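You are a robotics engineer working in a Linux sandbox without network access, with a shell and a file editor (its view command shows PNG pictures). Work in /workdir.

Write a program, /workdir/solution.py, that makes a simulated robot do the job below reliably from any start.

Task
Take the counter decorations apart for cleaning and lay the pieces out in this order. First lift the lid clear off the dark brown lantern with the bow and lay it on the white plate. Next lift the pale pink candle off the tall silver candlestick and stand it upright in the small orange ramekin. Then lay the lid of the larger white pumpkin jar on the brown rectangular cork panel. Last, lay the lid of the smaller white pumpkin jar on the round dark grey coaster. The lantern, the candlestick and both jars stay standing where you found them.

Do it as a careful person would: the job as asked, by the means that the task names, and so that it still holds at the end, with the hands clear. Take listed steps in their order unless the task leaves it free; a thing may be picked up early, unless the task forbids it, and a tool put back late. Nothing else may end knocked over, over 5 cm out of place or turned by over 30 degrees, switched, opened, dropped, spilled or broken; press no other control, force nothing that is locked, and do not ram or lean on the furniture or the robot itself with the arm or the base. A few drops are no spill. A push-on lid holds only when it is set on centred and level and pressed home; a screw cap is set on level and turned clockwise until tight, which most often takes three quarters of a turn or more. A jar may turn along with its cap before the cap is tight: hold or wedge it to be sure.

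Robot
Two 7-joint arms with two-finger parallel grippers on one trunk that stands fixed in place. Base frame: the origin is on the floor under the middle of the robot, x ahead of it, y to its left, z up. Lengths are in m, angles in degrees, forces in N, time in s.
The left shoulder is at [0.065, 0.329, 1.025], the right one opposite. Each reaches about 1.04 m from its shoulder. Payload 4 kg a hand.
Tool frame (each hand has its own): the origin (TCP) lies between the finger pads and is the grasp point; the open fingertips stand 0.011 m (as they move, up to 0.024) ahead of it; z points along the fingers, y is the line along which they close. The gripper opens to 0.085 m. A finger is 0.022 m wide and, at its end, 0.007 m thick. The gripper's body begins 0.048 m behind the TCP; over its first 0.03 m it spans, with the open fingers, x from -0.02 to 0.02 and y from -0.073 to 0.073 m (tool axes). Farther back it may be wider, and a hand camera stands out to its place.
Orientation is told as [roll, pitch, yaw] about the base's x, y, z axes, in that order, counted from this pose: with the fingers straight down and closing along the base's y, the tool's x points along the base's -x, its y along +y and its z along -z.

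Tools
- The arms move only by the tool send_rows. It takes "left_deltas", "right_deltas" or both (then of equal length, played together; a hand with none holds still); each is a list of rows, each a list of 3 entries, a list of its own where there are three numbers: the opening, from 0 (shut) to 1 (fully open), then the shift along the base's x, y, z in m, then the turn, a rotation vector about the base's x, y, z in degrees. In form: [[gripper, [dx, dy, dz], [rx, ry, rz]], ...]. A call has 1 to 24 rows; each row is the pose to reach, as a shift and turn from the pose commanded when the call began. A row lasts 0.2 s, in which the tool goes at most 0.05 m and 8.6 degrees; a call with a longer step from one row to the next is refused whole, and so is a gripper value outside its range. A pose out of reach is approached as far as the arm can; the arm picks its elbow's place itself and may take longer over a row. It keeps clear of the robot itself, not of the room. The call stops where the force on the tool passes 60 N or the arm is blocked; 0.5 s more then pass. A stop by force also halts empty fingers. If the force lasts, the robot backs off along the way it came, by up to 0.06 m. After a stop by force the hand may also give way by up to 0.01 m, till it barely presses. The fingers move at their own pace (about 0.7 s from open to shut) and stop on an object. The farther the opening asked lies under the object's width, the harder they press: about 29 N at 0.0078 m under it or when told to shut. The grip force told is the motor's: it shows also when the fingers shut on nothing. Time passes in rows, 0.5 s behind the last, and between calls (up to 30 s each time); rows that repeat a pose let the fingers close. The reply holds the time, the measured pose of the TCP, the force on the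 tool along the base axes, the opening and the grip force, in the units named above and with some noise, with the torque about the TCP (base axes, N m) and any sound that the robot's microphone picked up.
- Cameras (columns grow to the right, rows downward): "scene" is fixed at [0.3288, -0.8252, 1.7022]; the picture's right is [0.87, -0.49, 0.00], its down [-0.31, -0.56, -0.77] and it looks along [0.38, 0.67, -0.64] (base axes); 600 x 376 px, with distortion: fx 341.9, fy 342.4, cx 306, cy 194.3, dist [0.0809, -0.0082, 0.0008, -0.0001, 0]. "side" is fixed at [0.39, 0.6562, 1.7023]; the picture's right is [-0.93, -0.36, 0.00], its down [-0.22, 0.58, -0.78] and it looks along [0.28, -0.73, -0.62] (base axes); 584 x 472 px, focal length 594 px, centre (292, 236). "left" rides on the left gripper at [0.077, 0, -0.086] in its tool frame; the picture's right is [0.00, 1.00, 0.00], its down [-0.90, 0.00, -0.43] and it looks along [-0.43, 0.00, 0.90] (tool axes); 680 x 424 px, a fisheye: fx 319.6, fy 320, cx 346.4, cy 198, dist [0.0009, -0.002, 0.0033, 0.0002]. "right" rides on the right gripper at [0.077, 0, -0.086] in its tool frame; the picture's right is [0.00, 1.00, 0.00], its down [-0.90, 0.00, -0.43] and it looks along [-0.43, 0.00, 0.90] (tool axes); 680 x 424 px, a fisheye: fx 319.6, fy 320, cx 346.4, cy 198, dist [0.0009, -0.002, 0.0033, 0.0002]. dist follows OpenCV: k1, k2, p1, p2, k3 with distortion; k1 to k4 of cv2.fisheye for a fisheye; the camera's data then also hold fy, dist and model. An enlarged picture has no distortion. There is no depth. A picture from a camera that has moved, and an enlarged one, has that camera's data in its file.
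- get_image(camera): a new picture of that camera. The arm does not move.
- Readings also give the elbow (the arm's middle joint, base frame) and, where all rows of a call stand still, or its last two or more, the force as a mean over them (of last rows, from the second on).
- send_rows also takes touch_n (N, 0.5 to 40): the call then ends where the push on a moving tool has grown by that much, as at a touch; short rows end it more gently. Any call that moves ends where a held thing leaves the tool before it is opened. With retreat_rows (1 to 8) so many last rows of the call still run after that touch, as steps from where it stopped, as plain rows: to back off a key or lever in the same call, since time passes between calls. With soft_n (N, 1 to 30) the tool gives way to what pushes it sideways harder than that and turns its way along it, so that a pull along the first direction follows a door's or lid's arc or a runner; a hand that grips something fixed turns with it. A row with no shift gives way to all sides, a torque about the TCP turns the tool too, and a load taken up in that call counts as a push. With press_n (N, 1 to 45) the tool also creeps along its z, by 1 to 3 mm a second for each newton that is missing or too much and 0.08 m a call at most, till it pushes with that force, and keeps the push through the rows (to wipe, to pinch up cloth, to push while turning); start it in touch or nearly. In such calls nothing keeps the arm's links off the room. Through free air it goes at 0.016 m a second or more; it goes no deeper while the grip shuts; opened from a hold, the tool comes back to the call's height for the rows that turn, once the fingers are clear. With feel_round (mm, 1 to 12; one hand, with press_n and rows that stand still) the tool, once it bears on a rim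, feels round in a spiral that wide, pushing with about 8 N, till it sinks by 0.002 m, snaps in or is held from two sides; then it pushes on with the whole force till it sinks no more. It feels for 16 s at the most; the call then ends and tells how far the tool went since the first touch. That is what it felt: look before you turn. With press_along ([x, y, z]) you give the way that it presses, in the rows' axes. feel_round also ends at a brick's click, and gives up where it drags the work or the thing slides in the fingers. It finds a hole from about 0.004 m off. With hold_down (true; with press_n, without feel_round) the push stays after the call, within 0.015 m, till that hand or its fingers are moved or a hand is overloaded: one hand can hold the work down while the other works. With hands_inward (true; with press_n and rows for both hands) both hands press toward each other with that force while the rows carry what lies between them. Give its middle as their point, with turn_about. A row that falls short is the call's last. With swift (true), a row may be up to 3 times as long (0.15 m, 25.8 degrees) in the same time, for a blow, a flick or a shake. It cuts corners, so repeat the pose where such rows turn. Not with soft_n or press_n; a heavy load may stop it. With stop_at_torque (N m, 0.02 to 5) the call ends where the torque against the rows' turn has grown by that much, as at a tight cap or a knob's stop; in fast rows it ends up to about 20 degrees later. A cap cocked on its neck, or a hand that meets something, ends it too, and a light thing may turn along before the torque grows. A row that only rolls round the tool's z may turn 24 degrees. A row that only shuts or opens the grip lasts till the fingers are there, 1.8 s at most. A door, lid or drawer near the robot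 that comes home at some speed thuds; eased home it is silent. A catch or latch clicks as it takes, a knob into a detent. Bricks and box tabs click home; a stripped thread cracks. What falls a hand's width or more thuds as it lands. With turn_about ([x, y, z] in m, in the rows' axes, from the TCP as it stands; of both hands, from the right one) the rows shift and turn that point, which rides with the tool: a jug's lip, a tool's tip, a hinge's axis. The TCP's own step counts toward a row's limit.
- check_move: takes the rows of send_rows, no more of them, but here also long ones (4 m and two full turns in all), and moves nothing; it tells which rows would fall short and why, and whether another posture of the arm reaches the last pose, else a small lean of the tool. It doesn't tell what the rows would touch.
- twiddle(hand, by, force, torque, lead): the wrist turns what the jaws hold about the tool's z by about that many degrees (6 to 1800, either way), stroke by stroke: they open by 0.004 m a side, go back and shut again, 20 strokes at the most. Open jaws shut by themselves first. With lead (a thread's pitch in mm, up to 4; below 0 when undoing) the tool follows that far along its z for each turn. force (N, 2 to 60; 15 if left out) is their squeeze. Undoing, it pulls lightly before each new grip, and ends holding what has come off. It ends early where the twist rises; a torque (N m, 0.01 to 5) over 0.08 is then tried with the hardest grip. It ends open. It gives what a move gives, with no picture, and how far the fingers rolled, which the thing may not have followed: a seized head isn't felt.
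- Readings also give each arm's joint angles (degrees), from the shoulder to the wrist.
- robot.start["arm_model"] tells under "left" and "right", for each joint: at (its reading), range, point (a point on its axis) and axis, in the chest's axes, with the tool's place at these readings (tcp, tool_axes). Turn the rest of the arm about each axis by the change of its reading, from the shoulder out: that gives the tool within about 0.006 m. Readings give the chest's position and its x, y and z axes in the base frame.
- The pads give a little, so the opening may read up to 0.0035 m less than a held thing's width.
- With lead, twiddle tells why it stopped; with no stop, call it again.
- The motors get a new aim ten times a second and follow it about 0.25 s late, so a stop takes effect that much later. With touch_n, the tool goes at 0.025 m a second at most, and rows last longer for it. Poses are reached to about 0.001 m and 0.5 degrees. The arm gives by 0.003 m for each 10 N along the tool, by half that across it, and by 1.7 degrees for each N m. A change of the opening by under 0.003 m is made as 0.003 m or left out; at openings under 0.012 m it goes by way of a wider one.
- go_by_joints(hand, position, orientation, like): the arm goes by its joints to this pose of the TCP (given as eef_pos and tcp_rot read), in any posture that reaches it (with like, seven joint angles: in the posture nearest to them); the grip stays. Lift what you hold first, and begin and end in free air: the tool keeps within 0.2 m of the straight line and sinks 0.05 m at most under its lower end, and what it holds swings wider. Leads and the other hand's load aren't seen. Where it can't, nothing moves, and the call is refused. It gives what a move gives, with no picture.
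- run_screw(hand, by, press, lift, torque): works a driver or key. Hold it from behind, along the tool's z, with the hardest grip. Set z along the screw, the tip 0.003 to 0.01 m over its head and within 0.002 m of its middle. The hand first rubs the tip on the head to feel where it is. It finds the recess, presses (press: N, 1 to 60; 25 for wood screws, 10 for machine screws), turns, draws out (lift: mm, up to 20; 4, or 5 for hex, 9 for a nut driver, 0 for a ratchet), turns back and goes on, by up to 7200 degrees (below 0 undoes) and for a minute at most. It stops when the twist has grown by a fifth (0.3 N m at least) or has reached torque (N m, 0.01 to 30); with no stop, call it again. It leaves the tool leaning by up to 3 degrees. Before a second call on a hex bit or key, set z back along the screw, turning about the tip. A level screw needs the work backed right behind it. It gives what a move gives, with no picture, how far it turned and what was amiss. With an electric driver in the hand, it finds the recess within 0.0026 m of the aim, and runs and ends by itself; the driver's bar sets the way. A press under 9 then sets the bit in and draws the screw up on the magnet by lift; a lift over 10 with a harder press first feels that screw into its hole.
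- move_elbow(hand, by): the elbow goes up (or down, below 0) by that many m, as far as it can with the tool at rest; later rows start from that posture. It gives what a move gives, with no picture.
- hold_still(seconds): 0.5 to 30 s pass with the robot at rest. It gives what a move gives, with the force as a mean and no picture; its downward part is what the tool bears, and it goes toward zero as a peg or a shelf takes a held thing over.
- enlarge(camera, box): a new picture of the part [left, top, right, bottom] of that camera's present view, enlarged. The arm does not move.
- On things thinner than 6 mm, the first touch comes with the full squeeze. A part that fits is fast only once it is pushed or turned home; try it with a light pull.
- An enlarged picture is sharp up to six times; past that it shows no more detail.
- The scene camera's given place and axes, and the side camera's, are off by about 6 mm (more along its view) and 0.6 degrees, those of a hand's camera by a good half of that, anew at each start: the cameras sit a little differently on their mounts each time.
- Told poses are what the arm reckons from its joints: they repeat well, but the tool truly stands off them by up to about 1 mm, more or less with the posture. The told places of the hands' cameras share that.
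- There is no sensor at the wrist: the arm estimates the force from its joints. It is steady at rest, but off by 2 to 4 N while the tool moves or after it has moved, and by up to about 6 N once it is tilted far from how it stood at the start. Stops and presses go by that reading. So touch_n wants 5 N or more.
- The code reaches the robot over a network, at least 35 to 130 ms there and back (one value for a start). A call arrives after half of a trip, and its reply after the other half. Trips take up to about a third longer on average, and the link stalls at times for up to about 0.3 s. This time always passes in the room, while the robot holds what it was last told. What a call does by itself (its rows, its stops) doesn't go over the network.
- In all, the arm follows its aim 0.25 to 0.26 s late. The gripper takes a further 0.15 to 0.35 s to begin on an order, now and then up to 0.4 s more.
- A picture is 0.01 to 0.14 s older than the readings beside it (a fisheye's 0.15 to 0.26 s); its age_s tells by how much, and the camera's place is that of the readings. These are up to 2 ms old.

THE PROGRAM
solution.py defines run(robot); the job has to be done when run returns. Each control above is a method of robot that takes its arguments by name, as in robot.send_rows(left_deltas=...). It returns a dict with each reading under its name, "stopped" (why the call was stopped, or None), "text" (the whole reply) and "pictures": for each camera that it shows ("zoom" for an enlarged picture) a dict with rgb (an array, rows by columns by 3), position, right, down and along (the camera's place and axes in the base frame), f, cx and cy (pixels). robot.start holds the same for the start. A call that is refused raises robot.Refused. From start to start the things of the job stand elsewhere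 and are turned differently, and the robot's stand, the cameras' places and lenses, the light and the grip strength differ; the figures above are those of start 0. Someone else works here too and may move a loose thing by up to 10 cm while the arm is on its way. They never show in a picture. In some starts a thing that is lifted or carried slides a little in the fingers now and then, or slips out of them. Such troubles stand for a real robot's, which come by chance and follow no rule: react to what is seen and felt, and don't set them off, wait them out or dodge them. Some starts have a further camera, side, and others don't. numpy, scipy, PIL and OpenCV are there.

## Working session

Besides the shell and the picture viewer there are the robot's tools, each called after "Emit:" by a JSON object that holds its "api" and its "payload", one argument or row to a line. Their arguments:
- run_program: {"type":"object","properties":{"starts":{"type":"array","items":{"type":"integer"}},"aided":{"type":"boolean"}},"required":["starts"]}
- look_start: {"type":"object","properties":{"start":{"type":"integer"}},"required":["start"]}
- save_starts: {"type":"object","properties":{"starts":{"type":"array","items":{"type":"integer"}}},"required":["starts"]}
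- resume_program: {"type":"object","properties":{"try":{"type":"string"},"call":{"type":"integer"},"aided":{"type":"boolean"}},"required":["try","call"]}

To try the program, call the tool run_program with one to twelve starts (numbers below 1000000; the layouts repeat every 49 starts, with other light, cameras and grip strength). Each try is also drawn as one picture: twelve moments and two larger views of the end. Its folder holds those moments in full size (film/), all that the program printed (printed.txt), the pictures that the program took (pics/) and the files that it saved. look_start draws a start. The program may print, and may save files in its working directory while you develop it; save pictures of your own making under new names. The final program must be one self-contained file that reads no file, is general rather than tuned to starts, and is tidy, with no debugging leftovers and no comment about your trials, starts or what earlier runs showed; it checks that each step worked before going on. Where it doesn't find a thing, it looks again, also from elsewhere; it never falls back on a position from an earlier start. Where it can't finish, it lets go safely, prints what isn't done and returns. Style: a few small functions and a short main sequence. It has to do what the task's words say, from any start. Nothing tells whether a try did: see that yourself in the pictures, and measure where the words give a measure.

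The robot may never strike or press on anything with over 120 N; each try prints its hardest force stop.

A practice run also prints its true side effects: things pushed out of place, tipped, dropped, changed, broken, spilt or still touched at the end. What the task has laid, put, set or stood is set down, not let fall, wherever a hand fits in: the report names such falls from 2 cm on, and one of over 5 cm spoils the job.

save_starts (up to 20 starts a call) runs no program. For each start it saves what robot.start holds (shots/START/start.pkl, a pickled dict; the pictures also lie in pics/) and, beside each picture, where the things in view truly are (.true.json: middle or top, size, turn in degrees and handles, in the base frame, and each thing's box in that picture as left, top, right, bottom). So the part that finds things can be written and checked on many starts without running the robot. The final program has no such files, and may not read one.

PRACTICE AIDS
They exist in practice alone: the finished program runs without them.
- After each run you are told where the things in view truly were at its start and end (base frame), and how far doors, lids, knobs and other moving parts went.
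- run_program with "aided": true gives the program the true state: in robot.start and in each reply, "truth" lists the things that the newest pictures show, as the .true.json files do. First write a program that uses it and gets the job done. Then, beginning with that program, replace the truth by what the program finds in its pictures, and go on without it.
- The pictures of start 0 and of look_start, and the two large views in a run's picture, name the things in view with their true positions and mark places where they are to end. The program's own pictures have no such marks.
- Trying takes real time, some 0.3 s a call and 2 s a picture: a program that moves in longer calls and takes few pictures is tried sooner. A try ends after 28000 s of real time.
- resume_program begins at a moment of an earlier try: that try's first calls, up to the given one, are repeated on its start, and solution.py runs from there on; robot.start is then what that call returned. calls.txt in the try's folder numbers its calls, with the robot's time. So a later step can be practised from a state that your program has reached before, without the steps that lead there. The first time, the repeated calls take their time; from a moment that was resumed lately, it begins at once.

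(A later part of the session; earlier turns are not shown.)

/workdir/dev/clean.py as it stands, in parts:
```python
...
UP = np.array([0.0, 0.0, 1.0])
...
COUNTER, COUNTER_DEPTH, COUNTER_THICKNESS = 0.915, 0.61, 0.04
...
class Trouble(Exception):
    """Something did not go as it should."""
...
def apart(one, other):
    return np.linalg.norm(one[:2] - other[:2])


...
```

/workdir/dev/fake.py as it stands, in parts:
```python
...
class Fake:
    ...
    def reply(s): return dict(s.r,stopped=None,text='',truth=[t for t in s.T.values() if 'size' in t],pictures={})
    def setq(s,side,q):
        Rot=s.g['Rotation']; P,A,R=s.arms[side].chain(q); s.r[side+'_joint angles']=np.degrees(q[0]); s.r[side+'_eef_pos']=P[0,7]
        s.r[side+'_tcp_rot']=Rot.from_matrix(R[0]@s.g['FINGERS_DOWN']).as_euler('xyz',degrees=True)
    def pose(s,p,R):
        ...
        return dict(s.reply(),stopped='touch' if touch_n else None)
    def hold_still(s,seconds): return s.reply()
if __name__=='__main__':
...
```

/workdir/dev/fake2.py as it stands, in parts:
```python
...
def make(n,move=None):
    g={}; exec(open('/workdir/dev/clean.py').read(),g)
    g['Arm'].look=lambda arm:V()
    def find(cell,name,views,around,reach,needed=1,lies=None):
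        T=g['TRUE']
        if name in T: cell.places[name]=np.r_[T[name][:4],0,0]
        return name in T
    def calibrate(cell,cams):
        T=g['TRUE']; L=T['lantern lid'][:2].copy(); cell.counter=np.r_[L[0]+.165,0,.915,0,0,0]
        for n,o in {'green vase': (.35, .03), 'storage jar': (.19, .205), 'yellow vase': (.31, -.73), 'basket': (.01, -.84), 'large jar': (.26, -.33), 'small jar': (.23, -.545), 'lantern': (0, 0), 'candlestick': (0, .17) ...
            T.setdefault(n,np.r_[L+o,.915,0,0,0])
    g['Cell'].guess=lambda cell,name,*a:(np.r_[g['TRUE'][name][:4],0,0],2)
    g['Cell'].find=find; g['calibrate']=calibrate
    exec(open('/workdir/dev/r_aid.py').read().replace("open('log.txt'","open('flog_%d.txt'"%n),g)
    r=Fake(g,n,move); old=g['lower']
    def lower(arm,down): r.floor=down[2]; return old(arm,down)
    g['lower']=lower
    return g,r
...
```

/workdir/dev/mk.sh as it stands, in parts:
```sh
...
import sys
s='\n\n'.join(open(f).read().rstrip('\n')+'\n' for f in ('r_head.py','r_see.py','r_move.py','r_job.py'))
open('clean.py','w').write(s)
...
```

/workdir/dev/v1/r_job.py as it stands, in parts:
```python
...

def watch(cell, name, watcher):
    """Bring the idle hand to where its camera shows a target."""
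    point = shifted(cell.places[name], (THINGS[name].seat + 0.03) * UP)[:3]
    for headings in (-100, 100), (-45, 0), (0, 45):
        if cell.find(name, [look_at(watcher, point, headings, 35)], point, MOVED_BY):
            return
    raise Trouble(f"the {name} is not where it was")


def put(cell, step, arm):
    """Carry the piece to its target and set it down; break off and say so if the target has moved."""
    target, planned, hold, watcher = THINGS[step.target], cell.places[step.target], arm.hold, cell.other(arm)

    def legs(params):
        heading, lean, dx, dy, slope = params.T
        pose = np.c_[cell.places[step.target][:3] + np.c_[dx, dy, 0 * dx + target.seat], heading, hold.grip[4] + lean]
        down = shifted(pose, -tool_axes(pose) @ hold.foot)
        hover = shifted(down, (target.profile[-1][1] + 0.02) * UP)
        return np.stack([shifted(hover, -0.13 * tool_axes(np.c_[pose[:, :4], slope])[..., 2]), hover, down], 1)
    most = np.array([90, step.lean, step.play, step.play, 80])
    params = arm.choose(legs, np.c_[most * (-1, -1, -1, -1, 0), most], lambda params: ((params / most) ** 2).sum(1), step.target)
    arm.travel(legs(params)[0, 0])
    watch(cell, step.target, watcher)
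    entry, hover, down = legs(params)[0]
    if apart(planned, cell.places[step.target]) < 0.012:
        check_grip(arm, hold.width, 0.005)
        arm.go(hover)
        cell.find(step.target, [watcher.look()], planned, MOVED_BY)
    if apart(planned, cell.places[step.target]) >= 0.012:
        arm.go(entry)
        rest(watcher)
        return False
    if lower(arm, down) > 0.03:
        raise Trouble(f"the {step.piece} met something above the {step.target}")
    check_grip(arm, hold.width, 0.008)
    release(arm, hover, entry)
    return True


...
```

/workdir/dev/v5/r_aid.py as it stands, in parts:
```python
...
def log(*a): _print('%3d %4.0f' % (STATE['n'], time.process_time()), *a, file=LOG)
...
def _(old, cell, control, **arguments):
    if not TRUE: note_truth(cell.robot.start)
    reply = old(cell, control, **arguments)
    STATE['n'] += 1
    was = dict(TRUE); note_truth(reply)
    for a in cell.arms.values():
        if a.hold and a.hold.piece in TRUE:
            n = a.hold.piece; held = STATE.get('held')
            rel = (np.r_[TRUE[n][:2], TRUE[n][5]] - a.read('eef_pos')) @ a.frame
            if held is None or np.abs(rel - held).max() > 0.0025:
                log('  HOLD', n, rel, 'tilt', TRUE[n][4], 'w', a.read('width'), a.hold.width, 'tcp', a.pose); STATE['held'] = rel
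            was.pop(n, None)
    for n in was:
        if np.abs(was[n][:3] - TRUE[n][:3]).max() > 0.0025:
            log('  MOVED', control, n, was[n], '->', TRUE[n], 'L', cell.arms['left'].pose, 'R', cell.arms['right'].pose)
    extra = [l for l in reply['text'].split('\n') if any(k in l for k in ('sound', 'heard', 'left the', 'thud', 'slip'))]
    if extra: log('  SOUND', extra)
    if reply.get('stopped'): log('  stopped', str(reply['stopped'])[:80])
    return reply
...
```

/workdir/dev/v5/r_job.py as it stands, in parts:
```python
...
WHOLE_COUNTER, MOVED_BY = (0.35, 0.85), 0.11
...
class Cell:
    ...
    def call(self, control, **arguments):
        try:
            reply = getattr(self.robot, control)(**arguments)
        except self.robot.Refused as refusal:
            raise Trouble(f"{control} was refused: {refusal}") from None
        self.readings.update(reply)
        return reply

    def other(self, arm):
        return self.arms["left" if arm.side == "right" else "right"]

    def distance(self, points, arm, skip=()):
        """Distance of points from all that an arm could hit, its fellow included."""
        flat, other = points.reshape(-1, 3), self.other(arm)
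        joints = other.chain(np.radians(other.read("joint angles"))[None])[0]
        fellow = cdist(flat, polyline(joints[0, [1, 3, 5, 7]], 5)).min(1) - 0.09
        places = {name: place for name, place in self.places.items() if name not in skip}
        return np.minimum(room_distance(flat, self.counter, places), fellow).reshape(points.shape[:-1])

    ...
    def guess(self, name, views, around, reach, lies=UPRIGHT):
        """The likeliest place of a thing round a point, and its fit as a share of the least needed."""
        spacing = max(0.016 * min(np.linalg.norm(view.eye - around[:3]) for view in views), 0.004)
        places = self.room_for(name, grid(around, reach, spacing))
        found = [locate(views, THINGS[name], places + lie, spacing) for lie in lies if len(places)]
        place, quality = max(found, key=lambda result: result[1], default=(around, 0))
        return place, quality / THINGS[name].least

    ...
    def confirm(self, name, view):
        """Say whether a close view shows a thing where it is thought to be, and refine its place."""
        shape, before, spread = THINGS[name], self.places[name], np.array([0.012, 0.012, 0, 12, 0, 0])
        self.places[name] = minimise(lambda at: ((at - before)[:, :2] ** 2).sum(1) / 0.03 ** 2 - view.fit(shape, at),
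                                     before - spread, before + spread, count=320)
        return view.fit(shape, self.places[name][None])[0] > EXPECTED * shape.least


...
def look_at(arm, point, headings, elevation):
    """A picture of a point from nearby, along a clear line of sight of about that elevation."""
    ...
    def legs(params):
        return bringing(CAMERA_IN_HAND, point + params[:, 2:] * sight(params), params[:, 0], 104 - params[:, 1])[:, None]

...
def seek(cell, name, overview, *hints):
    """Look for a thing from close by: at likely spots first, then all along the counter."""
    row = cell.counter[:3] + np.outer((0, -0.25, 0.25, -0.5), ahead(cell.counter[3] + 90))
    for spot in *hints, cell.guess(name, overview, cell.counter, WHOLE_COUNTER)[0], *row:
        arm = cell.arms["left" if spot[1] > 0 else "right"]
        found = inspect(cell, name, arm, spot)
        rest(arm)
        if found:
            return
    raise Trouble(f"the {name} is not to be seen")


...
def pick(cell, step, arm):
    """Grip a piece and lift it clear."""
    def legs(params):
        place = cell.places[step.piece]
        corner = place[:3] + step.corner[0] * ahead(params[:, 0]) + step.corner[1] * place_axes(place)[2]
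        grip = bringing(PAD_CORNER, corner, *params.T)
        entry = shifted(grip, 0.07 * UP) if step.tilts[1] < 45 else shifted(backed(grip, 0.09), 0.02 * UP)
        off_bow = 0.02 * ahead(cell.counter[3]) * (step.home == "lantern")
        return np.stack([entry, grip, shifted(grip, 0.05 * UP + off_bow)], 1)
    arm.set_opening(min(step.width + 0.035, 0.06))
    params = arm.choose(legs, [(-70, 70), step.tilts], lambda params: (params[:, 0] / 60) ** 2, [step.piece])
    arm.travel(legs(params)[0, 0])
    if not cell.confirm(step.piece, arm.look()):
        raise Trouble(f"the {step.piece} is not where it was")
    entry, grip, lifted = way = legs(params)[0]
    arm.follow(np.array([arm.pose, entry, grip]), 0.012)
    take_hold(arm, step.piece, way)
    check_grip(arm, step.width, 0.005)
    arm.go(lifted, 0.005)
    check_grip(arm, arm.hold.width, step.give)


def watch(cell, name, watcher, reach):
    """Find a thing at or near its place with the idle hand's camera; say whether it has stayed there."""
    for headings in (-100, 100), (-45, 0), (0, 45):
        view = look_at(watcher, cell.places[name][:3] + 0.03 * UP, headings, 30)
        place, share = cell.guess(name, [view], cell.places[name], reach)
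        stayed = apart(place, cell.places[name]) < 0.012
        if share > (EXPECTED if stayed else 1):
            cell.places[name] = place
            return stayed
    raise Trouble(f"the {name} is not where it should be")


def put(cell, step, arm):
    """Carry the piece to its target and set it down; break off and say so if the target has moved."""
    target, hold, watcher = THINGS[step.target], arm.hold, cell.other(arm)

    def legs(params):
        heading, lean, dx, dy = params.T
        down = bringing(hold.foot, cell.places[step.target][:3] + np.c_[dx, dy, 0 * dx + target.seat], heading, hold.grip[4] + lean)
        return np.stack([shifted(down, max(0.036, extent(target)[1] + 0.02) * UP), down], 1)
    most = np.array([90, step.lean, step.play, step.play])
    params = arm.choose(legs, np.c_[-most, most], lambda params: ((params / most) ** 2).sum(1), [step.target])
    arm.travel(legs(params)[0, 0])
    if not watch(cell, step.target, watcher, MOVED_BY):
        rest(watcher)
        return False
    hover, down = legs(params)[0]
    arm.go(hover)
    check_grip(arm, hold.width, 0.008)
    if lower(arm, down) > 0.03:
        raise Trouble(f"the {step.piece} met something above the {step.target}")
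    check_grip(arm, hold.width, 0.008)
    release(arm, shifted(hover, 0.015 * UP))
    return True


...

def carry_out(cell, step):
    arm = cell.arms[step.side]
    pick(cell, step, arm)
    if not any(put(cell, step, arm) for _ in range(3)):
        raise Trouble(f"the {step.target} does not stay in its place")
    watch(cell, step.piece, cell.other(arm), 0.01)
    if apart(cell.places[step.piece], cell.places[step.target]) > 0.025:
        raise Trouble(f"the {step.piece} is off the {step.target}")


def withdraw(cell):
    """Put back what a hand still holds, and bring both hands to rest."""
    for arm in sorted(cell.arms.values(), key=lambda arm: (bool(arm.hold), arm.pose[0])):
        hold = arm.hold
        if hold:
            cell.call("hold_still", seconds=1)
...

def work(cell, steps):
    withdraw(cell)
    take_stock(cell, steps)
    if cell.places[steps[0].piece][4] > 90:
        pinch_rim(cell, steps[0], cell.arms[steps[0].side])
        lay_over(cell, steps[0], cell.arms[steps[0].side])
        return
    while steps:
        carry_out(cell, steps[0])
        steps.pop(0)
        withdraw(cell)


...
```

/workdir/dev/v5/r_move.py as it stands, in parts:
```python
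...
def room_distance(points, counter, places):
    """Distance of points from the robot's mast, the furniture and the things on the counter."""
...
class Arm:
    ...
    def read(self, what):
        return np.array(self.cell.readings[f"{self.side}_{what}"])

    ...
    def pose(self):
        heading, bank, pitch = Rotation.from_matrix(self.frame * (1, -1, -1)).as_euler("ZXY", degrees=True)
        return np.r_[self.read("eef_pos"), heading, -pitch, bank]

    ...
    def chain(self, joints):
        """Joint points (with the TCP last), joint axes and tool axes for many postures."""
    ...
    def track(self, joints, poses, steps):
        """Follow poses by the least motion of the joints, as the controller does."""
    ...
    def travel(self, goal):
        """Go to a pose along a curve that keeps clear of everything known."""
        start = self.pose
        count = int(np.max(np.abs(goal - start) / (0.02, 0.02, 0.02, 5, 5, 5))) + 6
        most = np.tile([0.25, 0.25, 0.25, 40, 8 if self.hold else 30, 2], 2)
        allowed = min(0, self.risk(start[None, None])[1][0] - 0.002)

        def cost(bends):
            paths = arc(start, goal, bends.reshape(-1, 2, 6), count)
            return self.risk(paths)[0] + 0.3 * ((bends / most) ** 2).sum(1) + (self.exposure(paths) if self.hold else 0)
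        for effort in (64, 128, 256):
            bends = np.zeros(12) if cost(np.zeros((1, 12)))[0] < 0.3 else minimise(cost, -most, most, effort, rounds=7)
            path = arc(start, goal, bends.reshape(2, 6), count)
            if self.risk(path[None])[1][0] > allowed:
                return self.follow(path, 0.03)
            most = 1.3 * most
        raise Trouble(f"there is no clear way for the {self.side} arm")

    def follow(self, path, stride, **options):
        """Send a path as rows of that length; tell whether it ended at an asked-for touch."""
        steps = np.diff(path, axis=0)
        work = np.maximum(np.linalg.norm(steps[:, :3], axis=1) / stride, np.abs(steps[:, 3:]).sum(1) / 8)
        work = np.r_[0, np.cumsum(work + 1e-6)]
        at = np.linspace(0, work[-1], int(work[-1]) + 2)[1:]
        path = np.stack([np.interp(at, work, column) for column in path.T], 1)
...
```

```bash
cd /workdir/dev; python3 - <<'E'
import re
def sub(f,a,b):
    s=open(f).read(); assert s.count(a)==1,(f,a,s.count(a)); open(f,'w').write(s.replace(a,b))
sub('r_move.py','''                return self.follow(path, 0.03)
            most = 1.3 * most
        raise Trouble(f"there is no clear way for the {self.side} arm")
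''','''                self.follow(path, 0.03)
                return self.lift_elbow()
            most = 1.3 * most
        raise Trouble(f"there is no clear way for the {self.side} arm")

    def lift_elbow(self):
        """Raise the elbow if it has sunk toward the counter's edge."""
        if room_distance(self.read("elbow")[None], self.cell.counter, self.cell.places)[0] < 0.19:
            self.cell.call("move_elbow", hand=self.side, by=0.15)
''')
sub('r_job.py','''def watch(cell, name, watcher, reach):
    """Find a thing at or near its place with the idle hand's camera; say whether it has stayed there."""''','''def watch(cell, name, watcher):
    """Find a target at or near its place with the idle hand's camera; say whether it has stayed there."""''')
sub('r_job.py','cell.guess(name, [view], cell.places[name], reach)','cell.guess(name, [view], cell.places[name], MOVED_BY)')
sub('r_job.py','watch(cell, step.target, watcher, MOVED_BY)','watch(cell, step.target, watcher)')
sub('r_job.py','''def carry_out(cell, step):
    arm = cell.arms[step.side]
    pick(cell, step, arm)
    if not any(put(cell, step, arm) for _ in range(3)):
        raise Trouble(f"the {step.target} does not stay in its place")
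    watch(cell, step.piece, cell.other(arm), 0.01)
    if apart(cell.places[step.piece], cell.places[step.target]) > 0.025:
        raise Trouble(f"the {step.piece} is off the {step.target}")


''','')
sub('r_job.py','''def work(cell, steps):
''','''def carry_out(cell, step):
    """Move one piece, and once the hands are clear of it, see that it lies on its target."""
    arm = cell.arms[step.side]
    pick(cell, step, arm)
    if not any(put(cell, step, arm) for _ in range(3)):
        raise Trouble(f"the {step.target} does not stay in its place")
    withdraw(cell)
    target = cell.places[step.target]
    view = look_at(cell.nearer_arm(target), target[:3] + 0.03 * UP, (-70, 70), 50)
    if not cell.confirm(step.piece, view) or apart(cell.places[step.piece], target) > 0.025:
        raise Trouble(f"the {step.piece} is not seen on the {step.target}")


def work(cell, steps):
''')
sub('r_job.py','''        arm = cell.arms["left" if spot[1] > 0 else "right"]
''','''        arm = cell.nearer_arm(spot)
''')
sub('r_job.py','''    def distance(self, points, arm, skip=()):''','''    def nearer_arm(self, spot):
        return self.arms["left" if spot[1] > 0 else "right"]

    def distance(self, points, arm, skip=()):''')
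sub('fake.py',"s.r[side+'_eef_pos']=P[0,7]\n","s.r[side+'_eef_pos']=P[0,7]; s.r[side+'_elbow']=P[0,3]\n")
sub('fake.py',"    def hold_still(s,seconds)","""    def move_elbow(s,hand,by):
        a=s.arms[hand]; q=np.radians([s.r[hand+'_joint angles']]); P,A,R=a.chain(q); pose=s.pose(P[0,7],R[0]); goal=P[0,3,2]+by
        for _ in range(200):
            P,A,R=a.chain(q)
            if P[0,3,2]>goal: break
            J=np.concatenate([np.cross(A,P[:,7:]-P[:,:7]),A],2)[0].T; n=np.linalg.svd(J)[2][-1]
            dz=a.chain(q+0.01*n)[0][0,3,2]-P[0,3,2]
            if abs(dz)<5e-5: break
            q=a.track(q+0.03*np.sign(dz)*n,pose,3)[0]
        s.setq(hand,q); return s.reply()
    def hold_still(s,seconds)""")
s=open('r_aid.py').read()
s=s.replace("    if reply.get('stopped'): log(","    if control == 'move_elbow': log('ELBOW', arguments['hand'], reply[arguments['hand'] + '_elbow'], reply[arguments['hand'] + '_joint angles'])\n    if reply.get('stopped'): log(")
open('r_aid.py','w').write(s)
E
./mk.sh r_aid.py; (timeout 560 python3 fake2.py 35 17 15 0 1 2 4 5 6 7 8 9 > a.txt 2>&1 &) ; timeout 560 python3 fake2.py 29 31 33 19 10 11 13 14 16 18 20 21 > b.txt 2>&1; sleep 15; cat a.txt b.txt; grep -h ELBOW flog_35.txt flog_17.txt flog_29.txt | cut -c1-200
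```

```text
Trouble: there is no clear way for the left arm.
Trouble: there is no clear way for the left arm.
Trouble: there is no clear way for the left arm.
Trouble: there is no clear way for the left arm.
Trouble: there is no clear way for the left arm.
Trouble: there is no clear way for the left arm.
Trouble: there is no clear way for the left arm.
Trouble: there is no clear way for the left arm.
Trouble: there is no clear way for the left arm.
Trouble: there is no clear way for the left arm.
Trouble: there is no clear way for the left arm.
Not done: the candle has not been laid out on the ramekin.
Not done: the large lid has not been laid out on the cork panel.
Not done: the small lid has not been laid out on the coaster.
== start 35 93s [0.01, 0.017, 0.02, 0.02, 0.02]
Trouble: there is no clear way for the left arm.
Trouble: there is no clear way for the left arm.
Trouble: there is no clear way for the left arm.
Trouble: there is no clear way for the left arm.
Trouble: there is no clear way for the left arm.
Trouble: there is no clear way for the left arm.
Trouble: there is no clear way for the left arm.
Trouble: there is no clear way for the left arm.
== start 17 115s [0.01, 0.011, 0.014, 0.017, 0.02]
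Trouble: there is no clear way for the left arm.
Trouble: there is no clear way for the left arm.
Trouble: there is no clear way for the left arm.
Trouble: there is no clear way for the left arm.
Trouble: there is no clear way for the left arm.
Trouble: there is no clear way for the left arm.
Trouble: there is no clear way for the left arm.
Trouble: there is no clear way for the left arm.
Trouble: there is no clear way for the left arm.
Trouble: there is no clear way for the left arm.
Trouble: there is no clear way for the left arm.
Not done: the large lid has not been laid out on the cork panel.
Not done: the small lid has not been laid out on the coaster.
== start 15 109s [0.011, 0.017, 0.017, 0.019, 0.019]
== start 0 45s [0.012, 0.014, 0.014, 0.014, 0.015]
Trouble: there is no clear way for the left arm.
Trouble: there is no clear way for the left arm.
Trouble: there is no clear way for the left arm.
Trouble: there is no clear way for the left arm.
Trouble: there is no clear way for the left arm.
Trouble: there is no clear way for the left arm.
Trouble: there is no clear way for the left arm.
Trouble: there is no clear way for the left arm.
Trouble: there is no clear way for the left arm.
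Trouble: there is no clear way for the left arm.
Trouble: there is no clear way for the left arm.
Not done: the large lid has not been laid out on the cork panel.
Not done: the small lid has not been laid out on the coaster.
== start 1 116s [0.012, 0.017, 0.02, 0.02, 0.021]
== start 2 47s [0.01, 0.014, 0.014, 0.014, 0.014]
Trouble: there is no clear way for the left arm.
Trouble: there is no clear way for the left arm.
Trouble: there is no clear way for the left arm.
Trouble: there is no clear way for the left arm.
Trouble: there is no clear way for the left arm.
Trouble: there is no clear way for the left arm.
Trouble: there is no clear way for the left arm.
Trouble: there is no clear way for the left arm.
Trouble: there is no clear way for the left arm.
Trouble: there is no clear way for the left arm.
Trouble: there is no clear way for the left arm.
Not done: the large lid has not been laid out on the cork panel.
Not done: the small lid has not been laid out on the coaster.
== start 29 111s [0.011, 0.017, 0.017, 0.02, 0.02]
== start 31 43s [0.011, 0.013, 0.017, 0.019, 0.02]
Trouble: there is no clear way for the left arm.
Trouble: there is no clear way for the left arm.
Trouble: there is no clear way for the left arm.
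Trouble: the left arm fell short: out of reach.
Trouble: there is no clear way for the left arm.
Trouble: there is no clear way for the left arm.
== start 33 87s [0.011, 0.012, 0.016, 0.017, 0.018]
Trouble: there is no clear way for the left arm.
Trouble: there is no clear way for the left arm.
Trouble: there is no clear way for the left arm.
Trouble: there is no clear way for the left arm.
Trouble: there is no clear way for the left arm.
Trouble: there is no clear way for the left arm.
Trouble: there is no clear way for the left arm.
Trouble: there is no clear way for the left arm.
Trouble: there is no clear way for the left arm.
Trouble: there is no clear way for the left arm.
Trouble: there is no clear way for the left arm.
Not done: the large lid has not been laid out on the cork panel.
Not done: the small lid has not been laid out on the coaster.
== start 19 118s [0.012, 0.017, 0.019, 0.019, 0.019]
Trouble: there is no clear way for the left arm.
Trouble: there is no clear way for the left arm.
Trouble: there is no clear way for the left arm.
Trouble: there is no clear way for the left arm.
Trouble: there is no clear way for the left arm.
Trouble: there is no clear way for the left arm.
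Trouble: there is no clear way for the left arm.
Trouble: there is no clear way for the left arm.
Trouble: there is no clear way for the left arm.
Trouble: there is no clear way for the left arm.
Trouble: there is no clear way for the left arm.
Not done: the large lid has not been laid out on the cork panel.
Not done: the small lid has not been laid out on the coaster.
== start 10 114s [0.012, 0.017, 0.02, 0.02, 0.021]
 19    4 ELBOW left [0.1986 0.1857 1.395 ] [ 47.7385  28.272    9.3068  77.8175  13.0668  56.2999 -45.7948]
 41   12 ELBOW right [ 0.4548 -0.327   1.1707] [  1.5463  70.3926 -50.6398  51.2047 -47.8978  35.8234 104.1452]
 43   13 ELBOW left [0.3461 0.5864 1.1977] [135.4437 -65.8727 172.8672  28.664  -63.0728 112.8152 102.3518]
 19   93 ELBOW left [0.2024 0.1791 1.391 ] [ 48.1398  29.4023   9.3499  75.9208  12.8985  57.1733 -46.0283]
 41  101 ELBOW right [ 0.4085 -0.194   1.2172] [ 22.1587  62.8065   0.0536  42.4621 -82.9519  46.2288  96.4233]
 66  113 ELBOW left [0.3586 0.3647 1.3198] [169.9103 -45.6268 172.2033  42.9777 -55.0439  99.3644  93.3704]
132  194 ELBOW left [0.261  0.1362 1.3402] [-139.7884  -41.3967 -175.      123.1296   28.3193  -66.4815  -10.2179]
 40   13 ELBOW right [ 0.4202 -0.1552  1.1543] [ 26.6447  72.107   -0.2761  21.8922 -71.9791  43.97    79.8292]
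 65   26 ELBOW left [0.3643 0.3677 1.3135] [169.5791 -46.8148 171.9766  42.0881 -55.4412  99.9299  93.884 ]
```

```bash
cd /workdir/dev; pkill -f fake2.py; python3 - <<'E'
def sub(f,a,b):
    s=open(f).read(); assert s.count(a)==1,(f,a,s.count(a)); open(f,'w').write(s.replace(a,b))
sub('r_move.py','''                self.follow(path, 0.03)
                return self.lift_elbow()
''','''                return self.follow(path, 0.03)
''')
sub('r_move.py','''        """Raise the elbow if it has sunk toward the counter's edge."""
        if room_distance(self.read("elbow")[None], self.cell.counter, self.cell.places)[0] < 0.19:
            self.cell.call("move_elbow", hand=self.side, by=0.15)
''','''        """Raise the elbow if it is low by the counter's edge, where going down would bring it against it."""
        x, _, z = self.read("elbow")
        if z < COUNTER + 0.19 and x > self.cell.counter[0] - COUNTER_DEPTH / 2 - 0.1:
            self.cell.call("move_elbow", hand=self.side, by=float(COUNTER + 0.23 - z))
''')
sub('r_job.py','''    arm.travel(legs(params)[0, 0])
    if not cell.confirm(''','''    arm.travel(legs(params)[0, 0])
    arm.lift_elbow()
    if not cell.confirm(''')
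sub('r_job.py','''    arm.travel(legs(params)[0, 0])
    if not watch(''','''    arm.travel(legs(params)[0, 0])
    arm.lift_elbow()
    if not watch(''')
E
./mk.sh r_aid.py; (timeout 570 python3 fake2.py 35 17 15 0 1 2 4 5 6 7 8 9 > a.txt 2>&1 &) ; timeout 570 python3 fake2.py 29 31 33 19 10 11 13 14 16 18 20 21 > b.txt 2>&1; sleep 5; cat a.txt b.txt | uniq -c; grep -H ELBOW flog_{35,17,15,29,1,19,10,33}.txt | cut -c1-200
```

```text
      1 == start 35 46s [0.01, 0.013, 0.015, 0.017, 0.018]
      1 == start 17 44s [0.011, 0.013, 0.017, 0.02, 0.02]
      1 == start 15 43s [0.011, 0.013, 0.017, 0.017, 0.019]
      1 == start 0 47s [0.012, 0.014, 0.014, 0.014, 0.015]
      1 == start 1 46s [0.012, 0.014, 0.017, 0.02, 0.02]
      1 == start 2 45s [0.01, 0.014, 0.014, 0.014, 0.014]
      1 == start 4 46s [0.012, 0.014, 0.017, 0.02, 0.02]
      1 == start 5 48s [0.011, 0.014, 0.014, 0.015, 0.017]
      1 == start 6 52s [0.012, 0.014, 0.017, 0.02, 0.02]
      1 == start 7 44s [0.01, 0.014, 0.015, 0.015, 0.015]
      1 == start 8 50s [0.009, 0.014, 0.017, 0.018, 0.018]
      1 == start 29 44s [0.011, 0.014, 0.017, 0.017, 0.019]
      1 == start 31 45s [0.011, 0.013, 0.017, 0.019, 0.02]
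      1 == start 33 51s [0.011, 0.012, 0.017, 0.018, 0.018]
      1 == start 19 45s [0.012, 0.015, 0.017, 0.019, 0.019]
      1 == start 10 41s [0.012, 0.012, 0.017, 0.02, 0.02]
      1 == start 11 41s [0.011, 0.013, 0.016, 0.016, 0.017]
      1 == start 13 45s [0.011, 0.014, 0.014, 0.014, 0.016]
      1 == start 14 48s [0.011, 0.013, 0.014, 0.015, 0.016]
      1 == start 16 46s [0.012, 0.014, 0.017, 0.02, 0.02]
      1 == start 18 49s [0.011, 0.014, 0.017, 0.017, 0.017]
      1 == start 20 48s [0.008, 0.011, 0.016, 0.017, 0.018]
      1 == start 21 49s [0.01, 0.012, 0.014, 0.017, 0.018]
flog_35.txt: 40   12 ELBOW right [ 0.463  -0.3436  1.1454] [ -0.6943  74.1153 -62.1236  51.0343 -31.3504  32.0897  96.4066]
flog_17.txt: 40   53 ELBOW right [ 0.4613 -0.2923  1.1456] [  6.6726  74.1211 -65.7047  41.0269  -1.4645  29.1058  67.2784]
flog_15.txt: 40   95 ELBOW right [ 0.4478 -0.2214  1.1459] [ 16.62    73.8123 -38.8881  23.5613 -33.0431  45.8137  77.6781]
flog_29.txt: 40   14 ELBOW right [ 0.4342 -0.18    1.1452] [ 22.6902  73.7863 -26.777   21.1923 -43.6977  39.3266  75.5546]
flog_19.txt: 40  137 ELBOW right [ 0.462  -0.3626  1.1459] [ -3.2323  74.0891 -74.0262  57.0004  30.0333  13.0546  39.2732]
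```

```bash
cd /workdir/runs; grep -H "Trouble" 0[2-4]*/printed.txt | sed -E 's/\/printed.txt:Trouble://; s/stopped in row [0-9]+ \([a-z]+ hand\): //; s/; the commanded.*//' | sort | uniq -c | awk '{$1=$1};1' | cut -c1-150 | tail -70
```

```text
1 023_start0 the right arm fell short: the held thing left the tool
1 024_start1 the candle does not sit well in the fingers.
4 024_start1 the right arm fell short: out of reach.
1 024_start1 the right arm fell short: the arm was blocked
5 024_start53 the lantern lid is not to be seen.
1 024_start53 the left arm fell short: the held thing left the tool
1 024_start55 the left arm fell short: the held thing left the tool
1 024_start62 the right arm fell short: the held thing left the tool
5 024_start62 the small lid is not to be seen.
1 025_start1 the left arm fell short: the held thing left the tool
1 025_start1 the right arm fell short: the held thing left the tool
2 025_start53 the right arm fell short: the held thing left the tool
2 025_start53 the small lid is not to be seen.
2 025_start53 there is no room for the right hand.
1 029_start16 the candle is not seen on the ramekin.
4 029_start17 the candle is not seen on the ramekin.
1 029_start17 the candle is not where it was.
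1 029_start17 the right arm fell short: out of reach.
2 029_start18 the candle is not seen on the ramekin.
1 029_start18 there is no room for the right hand.
3 029_start22 the right arm fell short: the held thing left the tool
2 029_start24 the candle does not sit well in the fingers.
4 029_start24 the candle is not seen on the ramekin.
3 029_start26 the candle is not seen on the ramekin.
1 029_start27 the right arm fell short: the held thing left the tool
5 029_start27 the small lid is not to be seen.
1 029_start28 the candle is not seen on the ramekin.
3 034_start29 there is no room for the left hand.
1 034_start30 the right arm fell short: the held thing left the tool
4 034_start30 the small lid is not to be seen.
1 034_start30 there is no room for the right hand.
1 035_start27 the small lid does not sit well in the fingers.
2 035_start27 the small lid is not to be seen.
3 036_start27 there is no room for the right hand.
3 038_start30 there is no room for the right hand.
2 041_start53 there is no room for the right hand.
1 043_start35 the candle does not sit well in the fingers.
2 043_start35 the left arm fell short: the held thing left the tool
1 043_start35 the right arm fell short: the held thing left the tool
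1 043_start35 there is no room for the left hand.
3 043_start78 the lantern lid does not sit well in the fingers.
3 043_start78 the left arm fell short: the held thing left the tool
3 044_start78 there is no room for the left hand.
2 046_start35 the right arm fell short: out of reach.
2 046_start35 the right arm fell short: the arm was blocked (upper arm on something outside)
1 046_start64 there is no room for the left hand.
1 046_start66 the candle is not where it should be.
1 046_start66 the right arm fell short: out of reach.
1 046_start68 the right arm fell short: the held thing left the tool
2 046_start78 there is no room for the left hand.
```

Emit:
{"api": "run_program", "payload": {
  "starts": [35,66,64,69,71,72],
  "aided": true
}}

```text
start 35: the program ran to its end; ended at 357 s after 139 calls; force stops 0; side effects: none; picture: runs/048_start35/film.png
truly, at the start (base frame, m): lantern lid middle [0.62, 0.2, 1.154], turned -90.0 degrees; side plate middle [0.559, -0.007, 0.925], turned 89.0 degrees; mauve cone candle middle [0.62, 0.37, 1.265], turned -90.0 degrees; orange ramekin middle [0.758, 0.177, 0.938], turned -154.0 degrees; large pumpkin jar lid middle [0.88, -0.13, 1.131], turned -90.0 degrees; blistered cork panel middle [0.6, -0.229, 0.922], turned 174.0 degrees; small pumpkin jar lid middle [0.85, -0.345, 1.111], turned -90.0 degrees; slate coaster middle [0.543, -0.423, 0.918], turned 158.0 degrees; silver candlestick middle [0.62, 0.37, 1.065], turned -90.0 degrees; brown candle lantern middle [0.612, 0.2, 1.057], turned -90.0 degrees; sewing basket lid middle [0.629, -0.64, 1.094], turned to -0.0 degrees (shut 0.0, open 100.0); home catalogue middle [0.618, 0.643, 0.991], turned -96.0 degrees; home catalogue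 middle [0.619, 0.624, 0.952], turned -86.0 degrees; home catalogue middle [0.63, 0.633, 0.979], turned -90.0 degrees; home catalogue middle [0.632, 0.626, 0.967], turned -89.0 degrees; wicker sewing basket middle [0.63, -0.64, 0.997], turned -90.0 degrees
truly, at the end (base frame, m): lantern lid middle [0.557, -0.007, 0.952], turned -89.0 degrees; side plate middle [0.559, -0.007, 0.925], turned 89.0 degrees; mauve cone candle middle [0.763, 0.173, 0.969], turned -54.0 degrees; orange ramekin middle [0.758, 0.177, 0.938], turned -154.0 degrees; large pumpkin jar lid middle [0.603, -0.226, 0.961], turned -114.0 degrees; blistered cork panel middle [0.6, -0.229, 0.922], turned 174.0 degrees; small pumpkin jar lid middle [0.541, -0.421, 0.953], turned -57.0 degrees; slate coaster middle [0.543, -0.423, 0.918], turned 158.0 degrees; silver candlestick middle [0.62, 0.37, 1.065], turned -90.0 degrees
truly, parts that move: sewing basket lid turns from 0 (shut) to 100 (open) degrees: -0 at the start, -0 to -0 on the way, -0 at the end; baking cabinet top drawer slides from 0 (shut) to 420 (open) mm: 0 at the start, 0 to 0 on the way, 0 at the end; china cupboard right door turns from 0 (shut) to 100 (open) degrees: 0 at the start, 0 to 0 on the way, 0 at the end

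start 66: the program ran to its end; ended at 369 s after 139 calls; force stops 0; side effects: none; picture: runs/048_start66/film.png
truly, at the start (base frame, m): lantern lid middle [0.62, 0.2, 1.154], turned -90.0 degrees; side plate middle [0.562, -0.016, 0.925], turned 87.0 degrees; mauve cone candle middle [0.62, 0.37, 1.265], turned -90.0 degrees; orange ramekin middle [0.785, 0.203, 0.938], turned -148.0 degrees; large pumpkin jar lid middle [0.88, -0.13, 1.131], turned -90.0 degrees; blistered cork panel middle [0.62, -0.21, 0.922], turned 0.0 degrees; small pumpkin jar lid middle [0.85, -0.345, 1.111], turned -90.0 degrees; slate coaster middle [0.567, -0.352, 0.918], turned -56.0 degrees; silver candlestick middle [0.62, 0.37, 1.065], turned -90.0 degrees; brown candle lantern middle [0.612, 0.2, 1.057], turned -90.0 degrees; sewing basket lid middle [0.629, -0.64, 1.094], turned to -0.0 degrees (shut 0.0, open 100.0); home catalogue middle [0.618, 0.643, 0.991], turned -96.0 degrees; home catalogue middle [0.619, 0.624, 0.952], turned -86.0 degrees; home catalogue middle [0.63, 0.633, 0.979], turned -90.0 degrees; home catalogue middle [0.632, 0.626, 0.967], turned -89.0 degrees; wicker sewing basket middle [0.63, -0.64, 0.997], turned -90.0 degrees
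truly, at the end (base frame, m): lantern lid middle [0.561, -0.016, 0.952], turned -90.0 degrees; side plate middle [0.562, -0.016, 0.925], turned 87.0 degrees; mauve cone candle middle [0.787, 0.204, 0.969], turned -59.0 degrees; orange ramekin middle [0.785, 0.203, 0.938], turned -148.0 degrees; large pumpkin jar lid middle [0.624, -0.208, 0.961], turned -113.0 degrees; blistered cork panel middle [0.62, -0.21, 0.922], turned 0.0 degrees; small pumpkin jar lid middle [0.566, -0.343, 0.953], turned -44.0 degrees; slate coaster middle [0.567, -0.352, 0.918], turned -56.0 degrees; silver candlestick middle [0.62, 0.37, 1.065], turned -90.0 degrees
truly, parts that move: sewing basket lid turns from 0 (shut) to 100 (open) degrees: -0 at the start, -0 to -0 on the way, -0 at the end; baking cabinet top drawer slides from 0 (shut) to 420 (open) mm: 0 at the start, 0 to 0 on the way, 0 at the end; china cupboard right door turns from 0 (shut) to 100 (open) degrees: 0 at the start, 0 to 0 on the way, 0 at the end

start 64: the program ran to its end; ended at 449 s after 173 calls; force stops 0; side effects: none; picture: runs/048_start64/film.png
truly, at the start (base frame, m): lantern lid middle [0.62, 0.2, 1.154], turned -90.0 degrees; side plate middle [0.6, -0.02, 0.925], turned -90.0 degrees; mauve cone candle middle [0.62, 0.37, 1.265], turned -90.0 degrees; orange ramekin middle [0.785, 0.23, 0.938], turned -78.0 degrees; large pumpkin jar lid middle [0.88, -0.13, 1.131], turned -90.0 degrees; blistered cork panel middle [0.62, -0.21, 0.922], turned 0.0 degrees; small pumpkin jar lid middle [0.85, -0.345, 1.111], turned -90.0 degrees; slate coaster middle [0.581, -0.376, 0.918], turned 66.0 degrees; silver candlestick middle [0.62, 0.37, 1.065], turned -90.0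 degrees; brown candle lantern middle [0.612, 0.2, 1.057], turned -90.0 degrees; sewing basket lid middle [0.629, -0.64, 1.094], turned to -0.0 degrees (shut 0.0, open 100.0); home catalogue middle [0.618, 0.643, 0.991], turned -96.0 degrees; home catalogue middle [0.619, 0.624, 0.952], turned -86.0 degrees; home catalogue middle [0.63, 0.633, 0.979], turned -90.0 degrees; home catalogue middle [0.632, 0.626, 0.967], turned -89.0 degrees; wicker sewing basket middle [0.63, -0.64, 0.997], turned -90.0 degrees
truly, at the end (base frame, m): lantern lid middle [0.603, -0.022, 0.952], turned -90.0 degrees; side plate middle [0.6, -0.021, 0.925], turned -89.0 degrees; mauve cone candle middle [0.787, 0.229, 0.969], turned -59.0 degrees; orange ramekin middle [0.785, 0.23, 0.938], turned -78.0 degrees; large pumpkin jar lid middle [0.621, -0.212, 0.961], turned -106.0 degrees; blistered cork panel middle [0.62, -0.21, 0.922], turned 0.0 degrees; small pumpkin jar lid middle [0.581, -0.373, 0.953], turned -46.0 degrees; slate coaster middle [0.581, -0.376, 0.918], turned 66.0 degrees; silver candlestick middle [0.62, 0.37, 1.065], turned -90.0 degrees
truly, parts that move: sewing basket lid turns from 0 (shut) to 100 (open) degrees: -0 at the start, -0 to -0 on the way, -0 at the end; baking cabinet top drawer slides from 0 (shut) to 420 (open) mm: 0 at the start, 0 to 0 on the way, 0 at the end; china cupboard right door turns from 0 (shut) to 100 (open) degrees: 0 at the start, 0 to 0 on the way, 0 at the end
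Trouble: the right arm fell short: stopped in row 10 (right hand): the held thing left the tool; the commanded pose is now the measured one.

start 69: the program ran to its end; ended at 1048 s after 455 calls; force stops 0; side effects: none; picture: runs/048_start69/film.png
truly, at the start (base frame, m): lantern lid middle [0.62, 0.2, 1.154], turned -90.0 degrees; side plate middle [0.595, -0.009, 0.925], turned 91.0 degrees; mauve cone candle middle [0.62, 0.37, 1.265], turned -90.0 degrees; orange ramekin middle [0.816, 0.101, 0.938], turned 97.0 degrees; large pumpkin jar lid middle [0.88, -0.13, 1.131], turned -90.0 degrees; blistered cork panel middle [0.536, -0.302, 0.922], turned 82.0 degrees; small pumpkin jar lid middle [0.85, -0.345, 1.111], turned -90.0 degrees; slate coaster middle [0.679, -0.337, 0.918], turned 83.0 degrees; silver candlestick middle [0.62, 0.37, 1.065], turned -90.0 degrees; brown candle lantern middle [0.612, 0.2, 1.057], turned -90.0 degrees; sewing basket lid middle [0.629, -0.64, 1.094], turned to -0.0 degrees (shut 0.0, open 100.0); home catalogue middle [0.618, 0.643, 0.991], turned -96.0 degrees; home catalogue middle [0.619, 0.624, 0.952], turned -86.0 degrees; home catalogue middle [0.63, 0.633, 0.979], turned -90.0 degrees; home catalogue middle [0.632, 0.626, 0.967], turned -89.0 degrees; wicker sewing basket middle [0.63, -0.64, 0.997], turned -90.0 degrees
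truly, at the end (base frame, m): lantern lid middle [0.596, -0.009, 0.952], turned -89.0 degrees; side plate middle [0.595, -0.009, 0.925], turned 91.0 degrees; mauve cone candle middle [0.817, 0.098, 0.969], turned -112.0 degrees; orange ramekin middle [0.816, 0.101, 0.938], turned 97.0 degrees; large pumpkin jar lid middle [0.532, -0.3, 0.961], turned -135.0 degrees; blistered cork panel middle [0.536, -0.302, 0.922], turned 82.0 degrees; small pumpkin jar lid middle [0.66, -0.37, 0.953], turned 19.0 degrees; slate coaster middle [0.679, -0.339, 0.918], turned 84.0 degrees; silver candlestick middle [0.62, 0.37, 1.065], turned -90.0 degrees
truly, parts that move: sewing basket lid turns from 0 (shut) to 100 (open) degrees: -0 at the start, -0 to -0 on the way, -0 at the end; baking cabinet top drawer slides from 0 (shut) to 420 (open) mm: 0 at the start, 0 to 0 on the way, 0 at the end; china cupboard right door turns from 0 (shut) to 100 (open) degrees: 0 at the start, 0 to 0 on the way, 0 at the end
Trouble: the lantern lid does not sit well in the fingers.
Trouble: the right arm fell short: stopped in row 9 (right hand): the held thing left the tool; the commanded pose is now the measured one.
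Trouble: there is no room for the right hand.
Trouble: there is no room for the right hand.
Trouble: there is no room for the right hand.
Trouble: there is no room for the right hand.
Trouble: there is no room for the right hand.
Trouble: there is no room for the right hand.
Trouble: there is no room for the right hand.
Not done: the small lid has not been laid out on the coaster.

start 71: the program ran to its end; ended at 432 s after 175 calls; force stops 0; side effects: none; picture: runs/048_start71/film.png
truly, at the start (base frame, m): lantern lid middle [0.62, 0.15, 1.154], turned -90.0 degrees; side plate middle [0.557, -0.056, 0.925], turned -86.0 degrees; mauve cone candle middle [0.62, 0.32, 1.265], turned -90.0 degrees; orange ramekin middle [0.958, 0.0, 0.938], turned -175.0 degrees; large pumpkin jar lid middle [0.88, -0.18, 1.131], turned -90.0 degrees; blistered cork panel middle [0.62, -0.26, 0.922], turned 0.0 degrees; small pumpkin jar lid middle [0.85, -0.395, 1.111], turned -90.0 degrees; slate coaster middle [0.679, -0.394, 0.918], turned -92.0 degrees; silver candlestick middle [0.62, 0.32, 1.065], turned -90.0 degrees; brown candle lantern middle [0.612, 0.15, 1.057], turned -90.0 degrees; home catalogue middle [0.618, 0.593, 0.991], turned -96.0 degrees; home catalogue middle [0.619, 0.574, 0.952], turned -86.0 degrees; home catalogue middle [0.63, 0.583, 0.979], turned -90.0 degrees; home catalogue middle [0.632, 0.576, 0.967], turned -89.0 degrees; home catalogue middle [0.624, 0.581, 0.937], turned -86.0 degrees; home catalogue middle [0.62, 0.586, 0.923], turned -95.0 degrees
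truly, at the end (base frame, m): lantern lid middle [0.559, -0.057, 0.952], turned -89.0 degrees; side plate middle [0.557, -0.056, 0.925], turned -86.0 degrees; mauve cone candle middle [0.959, 0.003, 0.969], turned -124.0 degrees; orange ramekin middle [0.958, 0.0, 0.938], turned -176.0 degrees; large pumpkin jar lid middle [0.623, -0.261, 0.961], turned -114.0 degrees; blistered cork panel middle [0.62, -0.26, 0.922], turned 0.0 degrees; small pumpkin jar lid middle [0.678, -0.391, 0.953], turned -70.0 degrees; slate coaster middle [0.679, -0.394, 0.918], turned -92.0 degrees; silver candlestick middle [0.62, 0.32, 1.065], turned -90.0 degrees
truly, parts that move: sewing basket lid turns from 0 (shut) to 100 (open) degrees: -0 at the start, -0 to -0 on the way, -0 at the end; baking cabinet top drawer slides from 0 (shut) to 420 (open) mm: 0 at the start, 0 to 0 on the way, 0 at the end; china cupboard right door turns from 0 (shut) to 100 (open) degrees: 0 at the start, 0 to 0 on the way, 0 at the end
Trouble: the candle does not sit well in the fingers.

start 72: the program ran to its end; ended at 366 s after 139 calls; force stops 0; side effects: none; picture: runs/048_start72/film.png
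truly, at the start (base frame, m): lantern lid middle [0.62, 0.15, 1.154], turned -90.0 degrees; side plate middle [0.6, -0.07, 0.925], turned -90.0 degrees; mauve cone candle middle [0.62, 0.32, 1.265], turned -90.0 degrees; orange ramekin middle [0.796, 0.133, 0.938], turned -39.0 degrees; large pumpkin jar lid middle [0.88, -0.18, 1.131], turned -90.0 degrees; blistered cork panel middle [0.571, -0.304, 0.922], turned -150.0 degrees; small pumpkin jar lid middle [0.85, -0.395, 1.111], turned -90.0 degrees; slate coaster middle [0.632, -0.48, 0.918], turned -89.0 degrees; silver candlestick middle [0.62, 0.32, 1.065], turned -90.0 degrees; brown candle lantern middle [0.612, 0.15, 1.057], turned -90.0 degrees; home catalogue middle [0.618, 0.593, 0.991], turned -96.0 degrees; home catalogue middle [0.619, 0.574, 0.952], turned -86.0 degrees; home catalogue middle [0.63, 0.583, 0.979], turned -90.0 degrees; home catalogue middle [0.632, 0.576, 0.967], turned -89.0 degrees; home catalogue middle [0.624, 0.581, 0.937], turned -86.0 degrees; home catalogue middle [0.62, 0.586, 0.923], turned -95.0 degrees
truly, at the end (base frame, m): lantern lid middle [0.599, -0.072, 0.952], turned -89.0 degrees; side plate middle [0.6, -0.07, 0.925], turned -90.0 degrees; mauve cone candle middle [0.791, 0.139, 0.969], turned -58.0 degrees; orange ramekin middle [0.796, 0.133, 0.938], turned -39.0 degrees; large pumpkin jar lid middle [0.576, -0.297, 0.961], turned -128.0 degrees; blistered cork panel middle [0.571, -0.304, 0.922], turned -150.0 degrees; small pumpkin jar lid middle [0.633, -0.47, 0.953], turned -81.0 degrees; slate coaster middle [0.632, -0.48, 0.918], turned -89.0 degrees; silver candlestick middle [0.62, 0.32, 1.065], turned -90.0 degrees
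truly, parts that move: sewing basket lid turns from 0 (shut) to 100 (open) degrees: -0 at the start, -0 to -0 on the way, -0 at the end; baking cabinet top drawer slides from 0 (shut) to 420 (open) mm: 0 at the start, 0 to 0 on the way, 0 at the end; china cupboard right door turns from 0 (shut) to 100 (open) degrees: 0 at the start, 0 to 0 on the way, 0 at the end
```

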